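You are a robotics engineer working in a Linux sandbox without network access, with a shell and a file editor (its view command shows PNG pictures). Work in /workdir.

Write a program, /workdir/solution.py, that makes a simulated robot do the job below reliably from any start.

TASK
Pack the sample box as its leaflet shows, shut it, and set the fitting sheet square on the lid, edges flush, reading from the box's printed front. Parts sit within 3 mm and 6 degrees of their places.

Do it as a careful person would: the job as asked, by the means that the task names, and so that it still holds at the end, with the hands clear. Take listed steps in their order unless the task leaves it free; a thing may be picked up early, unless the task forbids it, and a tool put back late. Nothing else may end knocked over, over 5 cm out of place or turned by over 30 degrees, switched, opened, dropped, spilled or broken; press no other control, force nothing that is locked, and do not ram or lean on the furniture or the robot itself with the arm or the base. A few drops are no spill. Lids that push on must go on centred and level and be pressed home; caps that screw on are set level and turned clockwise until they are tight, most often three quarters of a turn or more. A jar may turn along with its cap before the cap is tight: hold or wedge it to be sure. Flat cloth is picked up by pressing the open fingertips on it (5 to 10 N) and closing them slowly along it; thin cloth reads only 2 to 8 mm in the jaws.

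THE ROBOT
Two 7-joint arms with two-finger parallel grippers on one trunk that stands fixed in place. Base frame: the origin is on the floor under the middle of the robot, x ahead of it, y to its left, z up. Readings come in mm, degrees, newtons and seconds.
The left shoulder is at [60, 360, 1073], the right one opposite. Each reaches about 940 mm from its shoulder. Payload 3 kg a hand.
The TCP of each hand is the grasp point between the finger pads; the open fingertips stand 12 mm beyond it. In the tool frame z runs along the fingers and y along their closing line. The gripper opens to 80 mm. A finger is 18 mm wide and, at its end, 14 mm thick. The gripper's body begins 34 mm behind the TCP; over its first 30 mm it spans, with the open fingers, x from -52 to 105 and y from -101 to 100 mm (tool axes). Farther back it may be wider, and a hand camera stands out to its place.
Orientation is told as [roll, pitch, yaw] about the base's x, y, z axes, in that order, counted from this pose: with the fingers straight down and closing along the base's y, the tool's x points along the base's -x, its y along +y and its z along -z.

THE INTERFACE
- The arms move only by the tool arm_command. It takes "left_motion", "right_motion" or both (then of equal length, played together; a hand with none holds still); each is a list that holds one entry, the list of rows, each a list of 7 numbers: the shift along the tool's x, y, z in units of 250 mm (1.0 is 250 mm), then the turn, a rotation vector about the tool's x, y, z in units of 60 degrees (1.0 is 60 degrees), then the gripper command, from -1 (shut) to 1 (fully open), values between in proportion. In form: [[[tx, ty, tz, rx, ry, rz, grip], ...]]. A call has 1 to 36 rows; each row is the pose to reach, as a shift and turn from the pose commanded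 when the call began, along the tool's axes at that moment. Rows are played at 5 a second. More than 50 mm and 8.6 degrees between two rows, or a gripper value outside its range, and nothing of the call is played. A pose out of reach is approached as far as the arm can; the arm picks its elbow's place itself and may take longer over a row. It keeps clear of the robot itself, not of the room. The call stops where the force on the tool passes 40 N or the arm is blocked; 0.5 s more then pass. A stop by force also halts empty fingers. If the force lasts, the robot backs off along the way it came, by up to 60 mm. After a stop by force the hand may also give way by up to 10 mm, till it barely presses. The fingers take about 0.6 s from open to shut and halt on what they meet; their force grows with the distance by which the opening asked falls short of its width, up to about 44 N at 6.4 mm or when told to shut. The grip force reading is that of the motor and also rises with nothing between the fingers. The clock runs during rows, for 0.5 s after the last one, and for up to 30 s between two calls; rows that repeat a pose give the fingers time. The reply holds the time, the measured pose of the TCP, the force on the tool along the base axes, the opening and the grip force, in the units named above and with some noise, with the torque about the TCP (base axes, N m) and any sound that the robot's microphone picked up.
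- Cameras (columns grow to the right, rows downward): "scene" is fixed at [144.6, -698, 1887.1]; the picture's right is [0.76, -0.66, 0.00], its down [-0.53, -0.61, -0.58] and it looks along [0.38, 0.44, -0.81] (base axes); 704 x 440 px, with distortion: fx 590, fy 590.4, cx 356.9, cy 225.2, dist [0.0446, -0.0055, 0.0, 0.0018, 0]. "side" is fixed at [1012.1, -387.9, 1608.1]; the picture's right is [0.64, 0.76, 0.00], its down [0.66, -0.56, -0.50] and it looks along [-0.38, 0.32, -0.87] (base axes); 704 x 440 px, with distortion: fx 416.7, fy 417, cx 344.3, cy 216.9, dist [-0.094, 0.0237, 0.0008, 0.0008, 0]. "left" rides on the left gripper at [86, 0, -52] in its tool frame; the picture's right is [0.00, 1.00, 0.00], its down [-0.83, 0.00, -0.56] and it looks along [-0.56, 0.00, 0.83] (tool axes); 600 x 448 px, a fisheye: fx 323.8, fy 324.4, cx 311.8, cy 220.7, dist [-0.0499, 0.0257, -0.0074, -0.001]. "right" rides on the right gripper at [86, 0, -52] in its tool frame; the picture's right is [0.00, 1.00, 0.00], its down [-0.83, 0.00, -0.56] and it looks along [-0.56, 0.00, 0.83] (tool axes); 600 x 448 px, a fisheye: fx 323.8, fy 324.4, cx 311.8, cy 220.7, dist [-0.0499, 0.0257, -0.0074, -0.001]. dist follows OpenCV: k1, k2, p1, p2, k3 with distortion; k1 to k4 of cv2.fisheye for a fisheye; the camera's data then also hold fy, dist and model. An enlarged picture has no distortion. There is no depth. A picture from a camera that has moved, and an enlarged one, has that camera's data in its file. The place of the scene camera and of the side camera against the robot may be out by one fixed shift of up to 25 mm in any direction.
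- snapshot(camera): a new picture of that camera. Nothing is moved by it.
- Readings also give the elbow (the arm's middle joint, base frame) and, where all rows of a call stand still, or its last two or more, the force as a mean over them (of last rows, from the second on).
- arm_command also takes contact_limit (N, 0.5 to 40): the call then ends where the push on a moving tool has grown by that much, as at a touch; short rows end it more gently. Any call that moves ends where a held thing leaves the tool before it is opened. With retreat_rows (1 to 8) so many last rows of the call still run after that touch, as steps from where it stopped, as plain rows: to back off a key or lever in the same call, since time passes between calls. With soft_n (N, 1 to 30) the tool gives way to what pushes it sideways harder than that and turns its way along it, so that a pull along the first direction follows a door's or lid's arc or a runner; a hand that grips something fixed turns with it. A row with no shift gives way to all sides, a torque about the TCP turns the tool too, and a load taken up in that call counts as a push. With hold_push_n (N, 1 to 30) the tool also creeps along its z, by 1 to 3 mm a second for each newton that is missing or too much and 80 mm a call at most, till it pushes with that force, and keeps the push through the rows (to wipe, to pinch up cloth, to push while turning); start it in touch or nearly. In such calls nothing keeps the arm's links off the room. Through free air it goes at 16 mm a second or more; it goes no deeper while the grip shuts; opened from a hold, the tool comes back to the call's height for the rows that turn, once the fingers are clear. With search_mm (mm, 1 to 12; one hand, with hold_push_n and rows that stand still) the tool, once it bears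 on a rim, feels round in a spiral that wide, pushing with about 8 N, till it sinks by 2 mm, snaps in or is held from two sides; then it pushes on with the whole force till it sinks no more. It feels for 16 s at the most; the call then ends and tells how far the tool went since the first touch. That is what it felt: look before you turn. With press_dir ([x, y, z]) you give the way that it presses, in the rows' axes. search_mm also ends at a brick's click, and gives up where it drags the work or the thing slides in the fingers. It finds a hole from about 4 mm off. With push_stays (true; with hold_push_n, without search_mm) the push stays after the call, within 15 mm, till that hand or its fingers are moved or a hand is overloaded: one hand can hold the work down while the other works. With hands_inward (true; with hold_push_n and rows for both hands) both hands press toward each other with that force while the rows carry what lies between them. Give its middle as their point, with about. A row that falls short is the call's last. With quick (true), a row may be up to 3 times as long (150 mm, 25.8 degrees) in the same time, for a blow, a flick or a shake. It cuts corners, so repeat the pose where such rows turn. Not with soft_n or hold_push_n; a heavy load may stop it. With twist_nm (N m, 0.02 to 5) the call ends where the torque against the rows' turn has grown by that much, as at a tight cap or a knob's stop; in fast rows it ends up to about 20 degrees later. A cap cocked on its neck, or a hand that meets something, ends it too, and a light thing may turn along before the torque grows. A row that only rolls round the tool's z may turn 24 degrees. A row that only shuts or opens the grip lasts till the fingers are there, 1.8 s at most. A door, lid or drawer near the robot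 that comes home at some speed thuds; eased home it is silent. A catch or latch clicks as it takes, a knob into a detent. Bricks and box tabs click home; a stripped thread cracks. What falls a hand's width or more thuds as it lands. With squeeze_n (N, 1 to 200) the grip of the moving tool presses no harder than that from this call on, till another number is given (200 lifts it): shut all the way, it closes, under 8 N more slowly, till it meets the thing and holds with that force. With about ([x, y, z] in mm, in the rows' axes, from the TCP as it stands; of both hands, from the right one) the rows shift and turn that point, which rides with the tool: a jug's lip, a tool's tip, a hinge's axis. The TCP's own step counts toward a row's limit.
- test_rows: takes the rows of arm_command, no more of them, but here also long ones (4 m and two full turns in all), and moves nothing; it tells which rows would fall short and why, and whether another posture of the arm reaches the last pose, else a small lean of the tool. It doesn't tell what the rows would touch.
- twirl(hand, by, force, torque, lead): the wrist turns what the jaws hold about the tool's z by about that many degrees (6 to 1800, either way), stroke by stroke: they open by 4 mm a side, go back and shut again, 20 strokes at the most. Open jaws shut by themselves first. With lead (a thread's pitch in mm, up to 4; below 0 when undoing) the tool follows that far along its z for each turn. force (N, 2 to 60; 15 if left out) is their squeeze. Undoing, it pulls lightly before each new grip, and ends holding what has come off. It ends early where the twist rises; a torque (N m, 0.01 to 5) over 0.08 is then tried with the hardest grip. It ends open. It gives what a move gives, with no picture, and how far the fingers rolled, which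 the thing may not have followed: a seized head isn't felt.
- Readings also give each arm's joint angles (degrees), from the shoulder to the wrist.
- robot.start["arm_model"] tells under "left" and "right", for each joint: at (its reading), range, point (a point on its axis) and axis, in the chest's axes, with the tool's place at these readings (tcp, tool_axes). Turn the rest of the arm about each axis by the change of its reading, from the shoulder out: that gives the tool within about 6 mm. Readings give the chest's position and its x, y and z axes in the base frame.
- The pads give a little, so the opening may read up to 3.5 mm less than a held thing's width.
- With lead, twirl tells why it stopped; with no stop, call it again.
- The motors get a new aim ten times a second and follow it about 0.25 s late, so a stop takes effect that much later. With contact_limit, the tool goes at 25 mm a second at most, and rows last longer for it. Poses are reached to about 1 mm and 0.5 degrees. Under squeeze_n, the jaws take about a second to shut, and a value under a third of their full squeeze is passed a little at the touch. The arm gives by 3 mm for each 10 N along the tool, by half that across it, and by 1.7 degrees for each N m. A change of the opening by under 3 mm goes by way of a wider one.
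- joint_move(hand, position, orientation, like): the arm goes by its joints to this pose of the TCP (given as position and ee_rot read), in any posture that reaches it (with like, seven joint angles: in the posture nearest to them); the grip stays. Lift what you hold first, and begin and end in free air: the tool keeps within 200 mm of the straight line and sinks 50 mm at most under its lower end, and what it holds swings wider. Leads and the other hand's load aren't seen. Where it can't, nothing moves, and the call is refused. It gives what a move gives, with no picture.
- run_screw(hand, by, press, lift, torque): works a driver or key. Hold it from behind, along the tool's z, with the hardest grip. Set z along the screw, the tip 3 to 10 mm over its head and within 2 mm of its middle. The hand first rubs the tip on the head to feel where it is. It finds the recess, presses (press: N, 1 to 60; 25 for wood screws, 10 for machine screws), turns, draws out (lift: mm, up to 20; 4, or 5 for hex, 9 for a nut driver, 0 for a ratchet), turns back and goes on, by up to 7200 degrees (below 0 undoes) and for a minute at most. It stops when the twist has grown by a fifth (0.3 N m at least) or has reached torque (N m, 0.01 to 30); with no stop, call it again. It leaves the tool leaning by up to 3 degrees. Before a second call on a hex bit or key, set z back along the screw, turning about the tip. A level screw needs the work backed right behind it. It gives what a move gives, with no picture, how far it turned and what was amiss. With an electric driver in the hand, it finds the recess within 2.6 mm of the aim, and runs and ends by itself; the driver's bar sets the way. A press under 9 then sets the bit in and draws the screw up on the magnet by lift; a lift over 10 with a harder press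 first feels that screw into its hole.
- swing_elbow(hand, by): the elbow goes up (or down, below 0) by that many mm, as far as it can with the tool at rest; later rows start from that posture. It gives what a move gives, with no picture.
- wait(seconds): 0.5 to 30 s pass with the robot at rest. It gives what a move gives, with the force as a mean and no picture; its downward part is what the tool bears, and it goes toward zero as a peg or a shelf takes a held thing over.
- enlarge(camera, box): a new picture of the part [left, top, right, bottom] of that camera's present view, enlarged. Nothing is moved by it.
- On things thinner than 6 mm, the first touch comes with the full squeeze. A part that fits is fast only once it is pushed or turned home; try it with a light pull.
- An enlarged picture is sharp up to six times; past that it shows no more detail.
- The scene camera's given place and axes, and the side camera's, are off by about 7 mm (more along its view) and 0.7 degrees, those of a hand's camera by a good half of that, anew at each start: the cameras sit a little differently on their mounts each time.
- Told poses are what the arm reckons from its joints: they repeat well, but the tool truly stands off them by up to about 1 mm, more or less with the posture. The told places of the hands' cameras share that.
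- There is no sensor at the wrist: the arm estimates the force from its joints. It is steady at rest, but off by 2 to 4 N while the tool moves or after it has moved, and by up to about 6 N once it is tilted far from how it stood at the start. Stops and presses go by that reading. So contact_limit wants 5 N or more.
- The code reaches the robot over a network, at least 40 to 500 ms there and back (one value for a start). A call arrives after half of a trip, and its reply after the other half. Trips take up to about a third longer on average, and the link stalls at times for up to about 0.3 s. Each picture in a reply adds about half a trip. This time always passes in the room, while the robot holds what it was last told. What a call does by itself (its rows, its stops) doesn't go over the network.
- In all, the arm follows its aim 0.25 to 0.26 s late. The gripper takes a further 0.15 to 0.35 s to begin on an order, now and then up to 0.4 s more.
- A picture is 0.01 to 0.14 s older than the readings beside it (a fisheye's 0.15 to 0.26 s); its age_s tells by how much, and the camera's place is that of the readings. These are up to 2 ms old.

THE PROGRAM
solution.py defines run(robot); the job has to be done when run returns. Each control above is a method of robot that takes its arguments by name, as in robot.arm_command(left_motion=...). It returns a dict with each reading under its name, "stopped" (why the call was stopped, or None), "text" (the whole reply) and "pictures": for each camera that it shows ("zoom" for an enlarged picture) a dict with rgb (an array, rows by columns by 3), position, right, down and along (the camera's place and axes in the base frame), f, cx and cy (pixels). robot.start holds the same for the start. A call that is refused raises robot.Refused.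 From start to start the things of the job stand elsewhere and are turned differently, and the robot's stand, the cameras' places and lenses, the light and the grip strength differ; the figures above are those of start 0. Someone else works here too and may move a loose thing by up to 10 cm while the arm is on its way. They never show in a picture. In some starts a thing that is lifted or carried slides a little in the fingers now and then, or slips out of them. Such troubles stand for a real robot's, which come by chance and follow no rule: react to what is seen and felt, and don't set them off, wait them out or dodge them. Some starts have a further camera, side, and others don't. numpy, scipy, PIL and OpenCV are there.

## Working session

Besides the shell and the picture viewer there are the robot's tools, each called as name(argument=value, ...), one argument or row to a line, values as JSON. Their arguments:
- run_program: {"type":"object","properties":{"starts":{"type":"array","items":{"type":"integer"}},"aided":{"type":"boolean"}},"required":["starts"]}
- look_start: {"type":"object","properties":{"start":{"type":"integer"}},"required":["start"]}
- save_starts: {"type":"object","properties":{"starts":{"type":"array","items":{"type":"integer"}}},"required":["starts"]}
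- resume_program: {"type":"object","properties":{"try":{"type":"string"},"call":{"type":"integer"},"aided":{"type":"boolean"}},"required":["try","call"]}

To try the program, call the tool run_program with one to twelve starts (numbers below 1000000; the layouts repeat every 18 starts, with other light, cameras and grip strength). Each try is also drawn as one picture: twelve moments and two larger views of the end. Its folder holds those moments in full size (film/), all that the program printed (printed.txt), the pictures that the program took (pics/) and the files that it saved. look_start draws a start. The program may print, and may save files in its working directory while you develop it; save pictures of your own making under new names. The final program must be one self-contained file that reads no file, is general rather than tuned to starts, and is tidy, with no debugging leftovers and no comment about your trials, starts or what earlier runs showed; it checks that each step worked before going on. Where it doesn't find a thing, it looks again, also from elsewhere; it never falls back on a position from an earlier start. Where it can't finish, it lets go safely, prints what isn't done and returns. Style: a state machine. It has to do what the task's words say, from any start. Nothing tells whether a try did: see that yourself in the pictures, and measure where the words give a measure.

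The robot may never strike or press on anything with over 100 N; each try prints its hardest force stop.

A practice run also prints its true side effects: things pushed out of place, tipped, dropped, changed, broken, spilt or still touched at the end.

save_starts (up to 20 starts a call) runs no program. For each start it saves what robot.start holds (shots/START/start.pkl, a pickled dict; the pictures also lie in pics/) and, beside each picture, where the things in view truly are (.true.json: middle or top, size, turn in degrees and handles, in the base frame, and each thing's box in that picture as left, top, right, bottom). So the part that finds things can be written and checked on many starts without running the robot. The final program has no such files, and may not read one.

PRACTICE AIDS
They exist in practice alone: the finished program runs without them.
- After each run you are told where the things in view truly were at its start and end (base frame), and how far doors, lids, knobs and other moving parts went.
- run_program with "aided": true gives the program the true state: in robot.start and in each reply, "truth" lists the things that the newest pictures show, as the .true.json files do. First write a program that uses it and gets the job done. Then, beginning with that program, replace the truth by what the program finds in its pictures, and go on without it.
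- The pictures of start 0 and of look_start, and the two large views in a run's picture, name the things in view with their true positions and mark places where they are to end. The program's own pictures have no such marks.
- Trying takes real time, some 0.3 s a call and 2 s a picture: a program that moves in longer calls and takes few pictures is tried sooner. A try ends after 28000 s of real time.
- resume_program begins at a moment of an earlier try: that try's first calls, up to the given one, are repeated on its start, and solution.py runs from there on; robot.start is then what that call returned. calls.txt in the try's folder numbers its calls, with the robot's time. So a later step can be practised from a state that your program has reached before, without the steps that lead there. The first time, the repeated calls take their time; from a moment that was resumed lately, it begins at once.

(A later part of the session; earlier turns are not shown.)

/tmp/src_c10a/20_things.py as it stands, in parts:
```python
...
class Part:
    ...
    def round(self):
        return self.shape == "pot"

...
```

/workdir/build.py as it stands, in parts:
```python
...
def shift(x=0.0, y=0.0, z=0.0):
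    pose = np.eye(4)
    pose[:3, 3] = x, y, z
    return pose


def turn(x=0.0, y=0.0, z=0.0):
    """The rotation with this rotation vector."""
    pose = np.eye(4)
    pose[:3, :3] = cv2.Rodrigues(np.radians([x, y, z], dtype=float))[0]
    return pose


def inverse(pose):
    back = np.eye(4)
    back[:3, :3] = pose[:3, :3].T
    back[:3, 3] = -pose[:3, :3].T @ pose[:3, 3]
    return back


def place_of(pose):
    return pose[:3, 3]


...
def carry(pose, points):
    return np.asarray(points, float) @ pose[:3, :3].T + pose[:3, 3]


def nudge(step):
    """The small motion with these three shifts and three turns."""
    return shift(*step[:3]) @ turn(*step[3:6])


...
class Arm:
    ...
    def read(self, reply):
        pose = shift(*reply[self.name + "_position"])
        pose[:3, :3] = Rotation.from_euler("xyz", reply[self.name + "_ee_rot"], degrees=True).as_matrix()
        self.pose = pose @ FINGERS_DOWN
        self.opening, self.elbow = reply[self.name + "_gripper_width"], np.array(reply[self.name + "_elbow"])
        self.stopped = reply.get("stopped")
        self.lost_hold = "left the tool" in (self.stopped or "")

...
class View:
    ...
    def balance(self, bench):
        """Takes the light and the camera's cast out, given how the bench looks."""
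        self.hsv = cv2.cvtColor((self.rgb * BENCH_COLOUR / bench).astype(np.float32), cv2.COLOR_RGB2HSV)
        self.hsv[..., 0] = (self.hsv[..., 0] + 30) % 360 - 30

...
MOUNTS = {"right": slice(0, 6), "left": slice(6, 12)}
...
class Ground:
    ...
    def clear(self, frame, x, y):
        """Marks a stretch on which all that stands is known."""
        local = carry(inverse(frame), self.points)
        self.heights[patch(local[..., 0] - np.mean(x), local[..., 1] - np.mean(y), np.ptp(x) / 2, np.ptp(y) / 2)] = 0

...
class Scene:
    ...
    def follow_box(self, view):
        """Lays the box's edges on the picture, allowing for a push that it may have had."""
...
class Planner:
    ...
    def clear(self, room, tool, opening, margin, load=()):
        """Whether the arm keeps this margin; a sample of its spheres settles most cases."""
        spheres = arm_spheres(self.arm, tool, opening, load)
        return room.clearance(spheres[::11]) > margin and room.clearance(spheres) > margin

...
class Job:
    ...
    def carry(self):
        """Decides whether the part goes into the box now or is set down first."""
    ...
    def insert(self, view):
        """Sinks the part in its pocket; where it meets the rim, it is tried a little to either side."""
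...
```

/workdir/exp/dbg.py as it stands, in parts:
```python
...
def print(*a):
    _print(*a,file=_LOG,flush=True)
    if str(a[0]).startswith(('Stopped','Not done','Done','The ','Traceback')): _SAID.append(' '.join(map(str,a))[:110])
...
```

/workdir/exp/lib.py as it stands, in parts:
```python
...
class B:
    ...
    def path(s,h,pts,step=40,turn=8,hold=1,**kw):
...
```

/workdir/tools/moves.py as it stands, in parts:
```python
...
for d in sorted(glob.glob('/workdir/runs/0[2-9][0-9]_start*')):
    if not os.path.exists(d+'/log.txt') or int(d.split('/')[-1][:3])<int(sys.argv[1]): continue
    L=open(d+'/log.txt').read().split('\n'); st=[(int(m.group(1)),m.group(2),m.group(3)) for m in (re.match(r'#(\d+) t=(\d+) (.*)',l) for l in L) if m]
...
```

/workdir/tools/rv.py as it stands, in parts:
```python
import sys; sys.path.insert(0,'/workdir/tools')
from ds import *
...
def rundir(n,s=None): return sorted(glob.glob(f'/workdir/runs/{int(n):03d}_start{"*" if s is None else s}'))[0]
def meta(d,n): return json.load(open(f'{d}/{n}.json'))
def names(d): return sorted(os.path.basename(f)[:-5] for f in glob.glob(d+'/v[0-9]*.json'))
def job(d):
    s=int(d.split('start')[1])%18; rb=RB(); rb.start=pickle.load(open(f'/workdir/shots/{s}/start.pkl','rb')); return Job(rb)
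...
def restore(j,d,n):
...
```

```bash
cd /workdir; sed -n '110,175p' src/20_things.py | grep -n "Part(\|def seat" -A2 | head -40; python3 - <<'E'
import sys,re; sys.path.insert(0,'/workdir/tools')
from rv import *
for d in sorted(sum((glob.glob(f'/workdir/runs/{r:03d}_start*') for r in (24,25,26,27,28,33,39,43)),[])):
    if not os.path.exists(d+'/log.txt'): continue
    L=open(d+'/log.txt').read().split('\n')
    for i,l in enumerate(L):
        if l.startswith('Packed the rail') or (' pocket False' in l and 'start49' in d):
            k=max(q for q in range(i) if 'in box' in L[q]); n=L[k].split()[0]; m=meta(d,n)
            p=[x for x in L[k:i+1] if ' pocket ' in x][-1]
            box=shift(*m['state'][12:15])@turn(z=m['state'][15]); tool=inverse(box)@np.array(m['tool']); hold=np.array(m['hold'])
            m2=meta(d,names(d)[names(d).index(n)+2]) if names(d).index(n)+2<len(names(d)) else m
            push=carry(inverse(box),m2['state'][12:15])[0]
            part=tool@hold
            print(d.split('/')[-1].ljust(12),'held',re.findall(r'\[.*?\]',L[k].split('in box')[1])[0],'lean',round(np.degrees(np.arcsin(tool[0,2])),1),'tcp',place_of(tool).round(1),'camy',round(tool[1,0]),'push',round(push,1),'->',re.findall(r'\[.*?\]',p)[0]); break
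E
```

```text
52:    def seat(self, above=0.0):
53-        """Its place in the box's frame."""
54-        return shift(*self.pocket, SEAT + self.half[2] + above) @ turn(z=90)
025_start1   held [0.3  1.2  4.05] lean 10.1 tcp [ 43.  -21.1  50.9] camy -1 push 2.9 -> [-0.49 -1.16 -0.01]
025_start10  held [0.46 1.83 3.9 ] lean 9.7 tcp [41.9 -0.  51.6] camy -1 push 3.8 -> [ 0.    1.2  -0.05]
025_start11  held [0.22 1.79 2.7 ] lean 9.9 tcp [41.9  1.3 51.4] camy -1 push 1.8 -> [0.14 1.32 0.01]
025_start12  held [0.05 1.53 3.92] lean 10.0 tcp [41.9 20.  51.1] camy -1 push 1.9 -> [-0.4 -0.3 -0. ]
025_start14  held [0.5  1.74 3.58] lean 10.0 tcp [42.  20.2 52.7] camy -1 push 2.7 -> [ 0.24  0.96 -0.03]
025_start15  held [0.87 1.32 5.89] lean 9.7 tcp [42.  -0.  54.3] camy -1 push 3.1 -> [ 0.17  2.63 -0.07]
025_start3   held [0.55 2.13 5.19] lean 9.9 tcp [40.9  1.3 53.6] camy -1 push 1.5 -> [ 0.19  2.11 -0.06]
025_start4   held [-0.11  1.34  1.78] lean 10.1 tcp [41.7  0.5 52.1] camy -1 push 1.3 -> [-0.29  1.14 -0.04]
025_start5   held [-0.56  0.37  4.75] lean 10.1 tcp [43.7 -1.7 52.6] camy -1 push 5.4 -> [-0.75  0.52 -0.03]
025_start7   held [0.79 1.58 1.91] lean 10.0 tcp [41.2  1.5 51.7] camy -1 push 0.8 -> [ 0.57  1.28 -0.03]
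025_start9   held [0.13 0.98 4.85] lean 11.0 tcp [42.9 -1.2 52.1] camy -1 push 2.3 -> [-0.3  -1.21 -0.06]
027_start1   held [-0.58  1.13  4.58] lean 12.6 tcp [ 42.7 -49.4  52.9] camy -1 push 1.9 -> [-1.01  1.27 -0.01]
027_start11  held [0.23 1.91 6.04] lean 9.0 tcp [41.7 -0.2 54.9] camy -1 push 2.6 -> [-0.32  2.15  0.  ]
027_start13  held [0.75 1.61 3.29] lean 10.3 tcp [42.6  0.4 51.2] camy -1 push 5.0 -> [0.14 1.54 0.03]
027_start16  held [0.31 1.64 3.04] lean 9.8 tcp [42.1 -0.3 50.8] camy -1 push 4.0 -> [ 0.01 -0.39 -0.02]
027_start5   held [0.3  1.4  5.19] lean 10.2 tcp [42.8  0.2 52.9] camy -1 push 3.6 -> [ 0.01 -0.89  0.01]
027_start9   held [-0.27  1.04  2.17] lean 10.2 tcp [43.3 -1.8 50.8] camy -1 push 3.1 -> [-0.51  0.04 -0.04]
028_start10  held [-0.2   0.52  2.84] lean 10.5 tcp [43.7 -1.4 50.9] camy -1 push 3.6 -> [-0.96 -0.93 -0.04]
028_start15  held [-0.7   1.44  3.37] lean 10.0 tcp [41.9 -1.3 51.1] camy -1 push 2.4 -> [-0.83 -0.13 -0.06]
028_start2   held [-0.35  0.4   3.22] lean 10.2 tcp [43.3 -1.4 51.5] camy -1 push 5.6 -> [-0.57  0.4  -0.01]
028_start6   held [1.   1.57 6.43] lean 9.1 tcp [42.   3.  54.2] camy -1 push 3.8 -> [ 0.74  1.95 -0.03]
028_start7   held [-0.15  1.82  5.2 ] lean 10.1 tcp [41.2 34.5 53.5] camy -1 push 1.5 -> [-0.23  1.82 -0.06]
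028_start8   held [0.77 1.73 3.61] lean 10.0 tcp [41.2  0.8 51.8] camy -1 push 2.6 -> [ 0.35  2.56 -0.01]
033_start10  held [0.67 1.51 2.6 ] lean 10.2 tcp [43.4  0.2 50.2] camy -1 push 3.3 -> [ 0.21 -0.13 -0.08]
033_start11  held [0.84 2.69 6.37] lean 9.1 tcp [40.9  5.7 54.2] camy -1 push 3.8 -> [0.45 0.41 0.02]
033_start17  held [-0.48  1.76  4.93] lean 9.8 tcp [41.8 -1.1 53.3] camy -1 push 3.1 -> [-0.6   2.18 -0.09]
033_start4   held [0.28 0.85 2.39] lean 10.1 tcp [42.6 -0.4 51.1] camy -1 push 3.5 -> [ 0.22 -0.52 -0.07]
033_start5   held [0.87 0.81 4.54] lean 10.1 tcp [43.2 -0.2 52.8] camy -1 push 4.7 -> [ 0.64 -0.5  -0.09]
033_start7   held [0.84 2.69 3.72] lean 9.7 tcp [40.6 36.3 52.5] camy -1 push 0.5 -> [ 0.16  2.24 -0.06]
039_start10  held [-0.25  0.87  3.7 ] lean 10.1 tcp [43.9 -0.3 51.2] camy -1 push 4.2 -> [-0.64 -0.44 -0.06]
039_start11  held [0.44 1.95 5.62] lean 8.7 tcp [41.4  1.  54. ] camy -1 push 2.6 -> [ 0.13  1.8  -0.04]
043_start36  held [-0.15  1.71  2.6 ] lean 9.6 tcp [41.9  0.3 50.2] camy -1 push 0.0 -> [-0.2   2.21 -0.1 ]
043_start41  held [-0.71  1.5   4.36] lean 9.9 tcp [42.  19.7 52.8] camy -1 push 3.4 -> [-0.91 -0.27  0.03]
043_start44  held [-0.56  1.04  3.26] lean 7.3 tcp [ 42.8 -21.4  51.8] camy -1 push -0.0 -> [-0.8   1.41 -0.09]
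043_start49  held [0.26 2.1  2.83] lean 9.8 tcp [41.7  1.  51.4] camy -1 push 0.9 -> [ 0.25  2.6  -0.29]
```

```bash
cd /workdir; grep -n "^def align" -B22 -A62 src/30_vision.py | cut -d- -f2- | cut -c1-170; cat > tools/t_astray.py <<'E'
import sys; sys.path.insert(0,'/workdir/tools')
from rv import *
import build
_al=build.align; F=[]
def al(*a,**k):
    r=_al(*a,**k); F.append(r); return r
build.align=al
for d in [rundir(*a.split('_')) for a in sys.argv[1:]]:
    j=job(d); nb={l.split()[0] for l in open(d+'/log.txt') if 'no box' in l}; out=[]
    for n in names(d):
        if n not in nb: continue
        v,m=restore(j,d,n); sc=j.scene
        if not m['bench']: continue
        v.mount=v.mount@nudge(sc.state[MOUNTS[v.hand]]); v.pose=v.tool@v.mount; v.balance(sc.bench.get(v.hand,np.median(v.rgb,(0,1))))
        if j.hold is not None and v.hand=='right': v.blinds.append((v.tool@j.hold,j.part.half+2))
        F.clear(); sc.follow_box(v); f=F[0]
        if f.samples>40: out.append(f'{n}:{f.samples}/{f.share:.2f}')
    print(d.split('/')[-1],len(nb),*out)
E
sh mk.sh dbg; python3 tools/t_astray.py 33_4 33_5 33_7 33_17 39_10 39_11 43_36 43_41 43_49 43_39 38_30 41_10
```

```text
    normals *= np.where(((across - pixels) * normals).sum(1) < 0, -1, 1)[:, None]
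    slopes = np.stack([((view.lens(carry(relative(view, step + 0.01 * axis), edges[:, 0])) - pixels) * normals).sum(1)
                       for axis in np.eye(len(step))], 1) / 0.01
    doubt = np.sqrt(((slopes @ cover) * slopes).sum(1))
    radius = np.ceil(np.clip(3 * np.percentile(doubt, 80), 3, 60))
    return (slopes, *crossings(view, pixels, normals, edges[:, 3], radius))


def agreement(moves, places, clear, blur):
    return (clear * np.exp(-0.5 * ((moves[..., None] - places) / blur) ** 2)).max(-1)


def pull_in(change, slopes, places, clear, back, precision, blur):
    """Draws the outline onto the edges near it while the reach of each edge shrinks."""
    for width in np.geomspace(blur, 0.6, 8):
        pull = clear * np.exp(-0.5 * (((slopes @ change)[:, None] - places) / width) ** 2)
        pull /= (pull.sum(1, keepdims=True) + 0.25) * max(width, 1.2) ** 2
        firmness = precision + slopes.T @ (slopes * pull.sum(1)[:, None])
        change = np.linalg.solve(firmness, slopes.T @ (pull * places).sum(1) + precision @ back)
    return change, firmness


247:def align(views, outline, relative, cover, cuboids=()):
    """Finds the step, within the doubt of this covariance, that lays an outline on the pictures' edges.

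    relative(view, step) is the thing's pose in the camera's frame, outline(eye) its edges.
    """
    precision = np.linalg.inv(cover)
    fit = Fit(np.zeros(len(cover)), cover)
    for narrowing in (1.0, 0.2, 0.0):
        doubt = cover * narrowing ** 2
        slopes, places, clear = (np.concatenate(column) for column in zip(
            *(observe(view, outline, relative, fit.step, doubt, cuboids) for view in views)))
        if len(slopes) < 12:
            return Fit(np.zeros(len(cover)), cover)
        draws = np.random.default_rng(0).standard_normal((1 + int(2500 * narrowing), len(cover)))
        draws = 1.2 * narrowing * draws @ np.linalg.cholesky(cover).T
        draws[0] = 0
        few = slice(None, None, len(slopes) // 150 + 1)
        moves = draws @ slopes[few].T
        blur = max(1.0, moves.std() / 4)
        votes = agreement(moves, places[few], clear[few], blur).sum(1)
        trials = [pull_in(draws[i], slopes, places, clear, -fit.step, precision, blur) for i in np.argsort(-votes)[:6]]
        change, firmness = max(trials, key=lambda trial: agreement(slopes @ trial[0], places, clear, 0.8).sum()
                               - 0.5 * (fit.step + trial[0]) @ precision @ (fit.step + trial[0]))
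        hits = agreement(slopes @ change, places, clear, 0.8)
        step = fit.step + change
        fit = Fit(step, np.linalg.inv(firmness), len(hits), (hits > 0.25).sum(), hits.sum(), 0.5 * step @ precision @ step)
    return fit


def spread(*doubts):
    return np.diag(np.square(np.concatenate([np.ravel(doubt) for doubt in doubts])))
033_start4 26 v011:43/0.77 v082:57/0.67 v284:90/0.41 v316:90/0.12
033_start5 25 v038:68/0.49 v054:153/0.54 v152:42/0.55 v321:94/0.54 v353:92/0.23 v355:107/0.53
033_start7 23 v294:93/0.26 v296:106/0.52
033_start17 22 v088:41/0.63 v104:41/0.66 v146:117/0.46 v350:96/0.25
039_start10 15 v224:51/0.47
039_start11 22 v074:80/0.46 v206:50/0.76 v293:85/0.27
043_start36 31 v043:80/0.50 v280:46/0.61
043_start41 15 v027:194/0.58 v101:50/0.68
043_start49 19
043_start39 61 v135:43/0.12 v141:182/0.00 v144:151/0.07 v147:204/0.02 v151:206/0.05 v154:251/0.02 v157:142/0.05 v160:149/0.09 v163:178/0.05 v167:91/0.00 v170:247/0.03 v173:114/0.02 v176:62/0.15 v178:138/0.20 v180:172/0.15 v183:86/0.00 v186:181/0.02 v190:279/0.13 v192:68/0.03 v194:162/0.14 v196:185/0.17 v200:147/0.03 v203:177/0.01 v207:281/0.09 v209:86/0.01 v211:197/0.12 v213:187/0.14 v217:148/0.01 v220:201/0.02 v224:280/0.11 v226:76/0.00 v228:195/0.12 v230:192/0.16 v234:147/0.05 v237:203/0.01 v241:280/0.10 v243:88/0.01 v245:165/0.11 v247:177/0.15 v251:149/0.04 v254:202/0.02 v258:76/0.17 v279:143/0.13 v282:118/0.11 v290:310/0.15 v292:147/0.10 v295:138/0.14 v298:182/0.14 v302:200/0.03
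038_start30 2 v076:93/0.37
041_start10 2 v053:66/0.50 v080:95/0.40
```

```bash
cd /workdir && wc -l src/*.py && cp -r src /tmp/src_c11a && cat src/10_base.py
```

```text
   333 src/10_base.py
   345 src/20_things.py
   277 src/30_vision.py
   367 src/40_scene.py
   355 src/50_plan.py
   665 src/60_job.py
  2342 total
"""Pack the sample box as its leaflet shows, shut it and square the fitting sheet on its lid.

Lengths are in mm and angles in degrees. Poses are 4 x 4 matrices. The box's frame lies on the
table under the middle of the box, with x toward the hinge and y to the left of someone who faces
the printed front.
"""
from collections import Counter
from dataclasses import dataclass
from functools import lru_cache
from itertools import product

import cv2
import numpy as np
from scipy import ndimage
from scipy.linalg import block_diag
from scipy.spatial.transform import Rotation

HANDS = ("right", "left")
UP = np.array([0.0, 0.0, 1.0])


class Trouble(Exception):
    """A step that cannot be finished."""


# ---------------------------------------------------------------- geometry

def shift(x=0.0, y=0.0, z=0.0):
    pose = np.eye(4)
    pose[:3, 3] = x, y, z
    return pose


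def turn(x=0.0, y=0.0, z=0.0):
    """The rotation with this rotation vector."""
    pose = np.eye(4)
    pose[:3, :3] = cv2.Rodrigues(np.radians([x, y, z], dtype=float))[0]
    return pose


def inverse(pose):
    back = np.eye(4)
    back[:3, :3] = pose[:3, :3].T
    back[:3, 3] = -pose[:3, :3].T @ pose[:3, 3]
    return back


def place_of(pose):
    return pose[:3, 3]


def turn_of(pose):
    only = pose.copy()
    only[:3, 3] = 0
    return only


def rotvec(pose):
    return Rotation.from_matrix(pose[:3, :3]).as_rotvec(degrees=True)


def carry(pose, points):
    return np.asarray(points, float) @ pose[:3, :3].T + pose[:3, 3]


def nudge(step):
    """The small motion with these three shifts and three turns."""
    return shift(*step[:3]) @ turn(*step[3:6])


def gap(a, b):
    """The distance and the angle between two poses."""
    between = inverse(a) @ b
    return np.linalg.norm(place_of(between)), np.linalg.norm(rotvec(between))


def heading(pose):
    return np.degrees(np.arctan2(pose[1, 0], pose[0, 0]))


def tilt(pose):
    return np.degrees(np.arccos(np.clip(pose[2, 2], -1, 1)))


def levelled(pose):
    return shift(*place_of(pose)) @ turn(z=heading(pose))


def wrap(angle, period=360.0):
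    return (angle + period / 2) % period - period / 2


def unit(vectors):
    return vectors / np.maximum(np.linalg.norm(vectors, axis=-1, keepdims=True), 1e-9)


def sin(angle):
    return np.sin(np.radians(angle))


def cos(angle):
    return np.cos(np.radians(angle))


def cuboid(pose, x, y, z):
    """A cuboid, as its middle's pose and its half sizes, from its spans in the given frame."""
    spans = np.array([x, y, z], float)
    return pose @ shift(*spans.mean(1)), np.abs(spans[:, 1] - spans[:, 0]) / 2


def screened(eye, points, cuboids):
    """Which points have one of the cuboids between them and the eye."""
    rays = points.reshape(-1, 3) - eye
    ways, hidden = unit(rays), np.zeros(len(rays), bool)
    for pose, half in cuboids:
        toward = place_of(pose) - eye
        tangent = toward @ toward - half @ half
        near = ways @ toward > (np.sqrt(tangent) if tangent > 0 else -np.inf)
        start, way = -toward @ pose[:3, :3], rays[near] @ pose[:3, :3] + 1e-9
        low, high = (-half - start) / way, (half - start) / way
        enter, leave = np.minimum(low, high).max(1), np.maximum(low, high).min(1)
        hidden[near] |= (enter < leave) & (enter < 1) & (leave > 0)
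    return hidden.reshape(points.shape[:-1])


# ---------------------------------------------------------------- the arms

FINGERS_DOWN = np.diag([-1.0, 1.0, -1.0, 1.0])
TIP, FINGER_WIDTH = 12.0, 18.0
FULL_OPENING, WIDEST_GRASP = 80.0, 66.0
UPPER_ARM, LOWER_ARM, WRIST_BACK, WRIST_ASIDE = 327.0, 393.0, 207.0, 88.0
EASY_REACH, LONGEST_REACH = 690.0, 715.0
HOME_POSTURE = [0.0, 20.0, 0.0, 120.0, 0.0, 45.0, 0.0]
ROWS_A_CALL = 36


def tool_pose(place, yaw=0.0, pitch=0.0, roll=0.0):
    """The tool pointing down, pitched about its closing line, rolled, and yawed."""
    return shift(*place) @ turn(z=yaw) @ turn(x=roll) @ turn(y=pitch) @ FINGERS_DOWN


def yaw_of(pose):
    """How far the tool is turned about the upright, whichever way it leans."""
    return np.degrees(np.arctan2(-pose[1, 0] - pose[0, 1], pose[1, 1] - pose[0, 0]))


def yaw_and_lean(pose):
    """Splits the tool's turn into a yaw and the lean that is left in the yawed frame."""
    yaw = yaw_of(pose)
    return yaw, rotvec(turn(z=-yaw) @ pose @ FINGERS_DOWN)


class Arm:
    """One arm: its readings, its reach and its moves."""

    def __init__(self, robot, name):
        self.robot, self.name = robot, name
        self.side = 1 if name == "left" else -1
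        self.read(robot.start)
        self.jaws = self.opening
        self.shoulder = np.add(robot.start["chest position"], robot.start["arm_model"][name]["point"][0])
        self.mount = inverse(self.pose) @ camera_pose(robot.start["pictures"][name])

    def read(self, reply):
        pose = shift(*reply[self.name + "_position"])
        pose[:3, :3] = Rotation.from_euler("xyz", reply[self.name + "_ee_rot"], degrees=True).as_matrix()
        self.pose = pose @ FINGERS_DOWN
        self.opening, self.elbow = reply[self.name + "_gripper_width"], np.array(reply[self.name + "_elbow"])
        self.stopped = reply.get("stopped")
        self.lost_hold = "left the tool" in (self.stopped or "")

    def picture(self):
        picture = self.robot.snapshot(camera=self.name)["pictures"][self.name]
        self.pose = camera_pose(picture) @ inverse(self.mount)
        return View(picture, self.name, self.pose, self.opening)

    def enlarge(self, view, points):
        """Adds an enlarged picture of these points to the view that the camera still has."""
        pixels, size = view.pixels(points), np.array(view.rgb.shape[1::-1]) - 1
        middle, half = pixels.mean(0), max(np.ptp(pixels, axis=0).max() / 2 + 12, 55)
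        if view.framed(middle):
            box = np.clip([middle - half, middle + half], 0, size).astype(int).ravel().tolist()
            view.add_zoom(self.robot.enlarge(camera=self.name, box=box)["pictures"]["zoom"])

    def wrist(self, pose):
        """Where the wrist's middle lies when it faces the shoulder."""
        axis = pose[:3, 2]
        hub = place_of(pose) - WRIST_BACK * axis
        inward = self.shoulder - hub
        return hub + WRIST_ASIDE * unit(inward - axis * (inward @ axis))

    def stretch(self, pose):
        return np.linalg.norm(self.wrist(pose) - self.shoulder)

    def middle_yaw(self, pose):
        """The tool's yaw at this place with the last joint in the middle of its range."""
        out = self.wrist(pose) - self.shoulder
        return np.degrees(np.arctan2(out[1], out[0])) - 45 * self.side

    def wind(self, pose):
        """About how far the last joint stands from the middle of its range."""
        return wrap(yaw_of(pose) - self.middle_yaw(pose))

    def bend(self, pose):
        """How far to the left of the arm's own bearing a level hand points."""
        out, ahead = place_of(pose) - WRIST_BACK * pose[:3, 2] - self.shoulder, pose[:3, 2]
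        return np.degrees(np.arctan2(np.cross(out, ahead)[2], out[:2] @ ahead[:2]))

    def droop(self, pose):
        """The angle between the forearm and the line from the shoulder to the wrist."""
        far = self.stretch(pose)
        return np.degrees(np.arccos(min((LOWER_ARM ** 2 + far ** 2 - UPPER_ARM ** 2) / (2 * LOWER_ARM * far), 1)))

    def flex(self, pose):
        """About how much more steeply than the forearm the tool points down."""
        out = unit(self.wrist(pose) - self.shoulder)
        return np.degrees(np.arctan2(-pose[2, 2], pose[:3, 2] @ unit(out * [1, 1, 0])) + np.arcsin(out[2])) - self.droop(pose) - 12

    def reaches(self, pose, wind=145.0):
        """Whether the arm gets to the pose with its joints well inside their ranges; a leaning tool leaves less choice."""
        if self.stretch(pose) > LONGEST_REACH or abs(self.wind(pose)) > wind:
            return False
        return pose[2, 2] < -cos(20) or self.flex(pose) > max(3, (abs(self.wind(pose)) - 100) * 1.2)

    def drawn_in(self, pose, *like):
        """The pose, brought toward the shoulder until it is in easy reach, or no farther off than those like it."""
        limit = max([EASY_REACH] + [self.stretch(other) for other in like])
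        while self.stretch(pose) > limit + 0.1:
            pose = shift(*(self.stretch(pose) - limit) * unit(self.shoulder - self.wrist(pose)) * [1, 1, 0]) @ pose
        return pose

    def viewpoint(self, eye, yaw, slant):
        """The tool's pose with its camera at this place, or as near as the arm gets, looking down at this slant."""
        pose = tool_pose((0, 0, 0), yaw, tilt(self.mount) - slant)
        return self.drawn_in(shift(*(eye - carry(pose, place_of(self.mount)))) @ pose)

    def line(self, start, end, step=45.0, swing=8.0):
        """Poses along a straight way; the yaw goes round the side that the last joint allows.

        The left arm has postures of its own for its near-level poses, and takes the short way to them.
        """
        yaws = [self.middle_yaw(pose) + self.wind(pose) for pose in (start, end)]
        leans = [yaw_and_lean(pose)[1] for pose in (start, end)]
        if abs(wrap(yaws[1] - yaws[0])) < 25 or self.name == "left" and np.linalg.norm(leans, axis=1).max() > 58:
            yaws[1] = yaws[0] + wrap(yaws[1] - yaws[0])
        angle = np.hypot(yaws[1] - yaws[0], 1.3 * np.linalg.norm(leans[1] - leans[0]))
        count = int(max(gap(start, end)[0] / step, angle / swing)) + 1

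        def between(share):
            place, yaw, lean = (first + (last - first) * share for first, last in ((place_of(start), place_of(end)), yaws, leans))
            pose = shift(*place) @ turn(z=yaw) @ turn(*lean) @ FINGERS_DOWN
            return self.drawn_in(pose, start, end) if angle > 25 else pose
        return [between(share) for share in np.arange(1, count + 1) / count]

    def way(self, stops, step=45.0, swing=8.0, dwell=0):
        """Poses through all the stops, resting at each corner for so many rows."""
        poses, last = [], self.pose
        for stop in stops:
            poses += poses[-1:] * dwell + self.line(last, stop, step, swing)
            last = stop
        return poses

    def rows(self, poses, jaws):
        """Rows from the present pose; a turn is counted on past the half."""
        rows, last = [], np.zeros(3)
        for pose, width in zip(inverse(self.pose) @ np.array(poses), jaws):
            short = rotvec(pose)
            last = min((short, short - 360 * unit(short)), key=lambda way: np.linalg.norm(way - last))
            rows.append([*(place_of(pose) / 250).tolist(), *(last / 60).tolist(), float(np.clip(width / 40 - 1, -1, 1))])
        return rows

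    def command(self, rows, **options):
        self.read(self.robot.arm_command(**{self.name + "_motion": [rows]}, **options))
        return not self.stopped

    def play(self, poses, jaws=None, **options):
        """Runs through the poses; tells whether the tool got to the last one."""
        steps = list(zip(poses, np.broadcast_to(self.jaws if jaws is None else jaws, len(poses))))
        steps.append(steps[-1])
        while steps:
            batch = []
            while steps and len(batch) < ROWS_A_CALL:
                pose, self.jaws = steps[0]
                way = self.line(batch[-1][0] if batch else self.pose, pose, 49.0, 8.4)
                batch.append(steps.pop(0) if len(way) == 1 else (way[0], self.jaws))
            if not self.command(self.rows(*zip(*batch)), **options) or gap(self.pose, batch[-1][0])[0] > 150:
                return False
        distance, angle = gap(self.pose, poses[-1])
        return distance < 6 and angle < 3

    def nearly_at(self, pose):
        """Whether a move that nothing stopped fell short by no more than a joint at its limit explains."""
        return not self.stopped and bool(np.all(np.less(gap(self.pose, pose), (12, 8))))

    def move(self, *stops, jaws=None, step=45.0, swing=7.5, **options):
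        return self.play(self.way(stops, step, swing, dwell=1), jaws, **options)

    def settle(self, pose, within=0.3, angle=0.15):
        """Takes up what a move has left over."""
        for _ in range(3):
            distance, off = gap(self.pose, pose)
            if distance < within and off < angle or not self.move(pose):
                return

    def grip(self, width, **options):
        self.jaws = width
        return self.command([[0.0] * 6 + [float(np.clip(width / 40 - 1, -1, 1))]] * 2, **options)

    def can_follow(self, stops):
        """Asks the robot whether the arm can go through these poses from where it is."""
        poses = self.way(stops, 400.0, 40.0)[:ROWS_A_CALL]
        try:
            reply = self.robot.test_rows(**{self.name + "_motion": [self.rows(poses, [self.jaws] * len(poses))]})
        except self.robot.Refused:
            return False
        return "fall short" not in reply["text"]

    def take_posture(self, pose, joints):
        """Goes to a pose in free air, in the posture nearest to these joint angles."""
        orientation = Rotation.from_matrix((pose @ FINGERS_DOWN)[:3, :3]).as_euler("xyz", degrees=True)
        try:
            self.read(self.robot.joint_move(hand=self.name, position=place_of(pose).tolist(), orientation=orientation.tolist(), like=joints))
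        except self.robot.Refused:
            return self.move(pose)
        return not self.stopped

    def raise_elbow(self):
        """Brings the elbow back over the line from the shoulder to the wrist, where the plans expect it."""
        if abs(unit(np.cross(UP, self.wrist(self.pose) - self.shoulder)) @ (self.elbow - self.shoulder)) > 70:
            self.read(self.robot.swing_elbow(hand=self.name, by=300))

    def rest(self, seconds=0.5):
        self.read(self.robot.wait(seconds=seconds))
```

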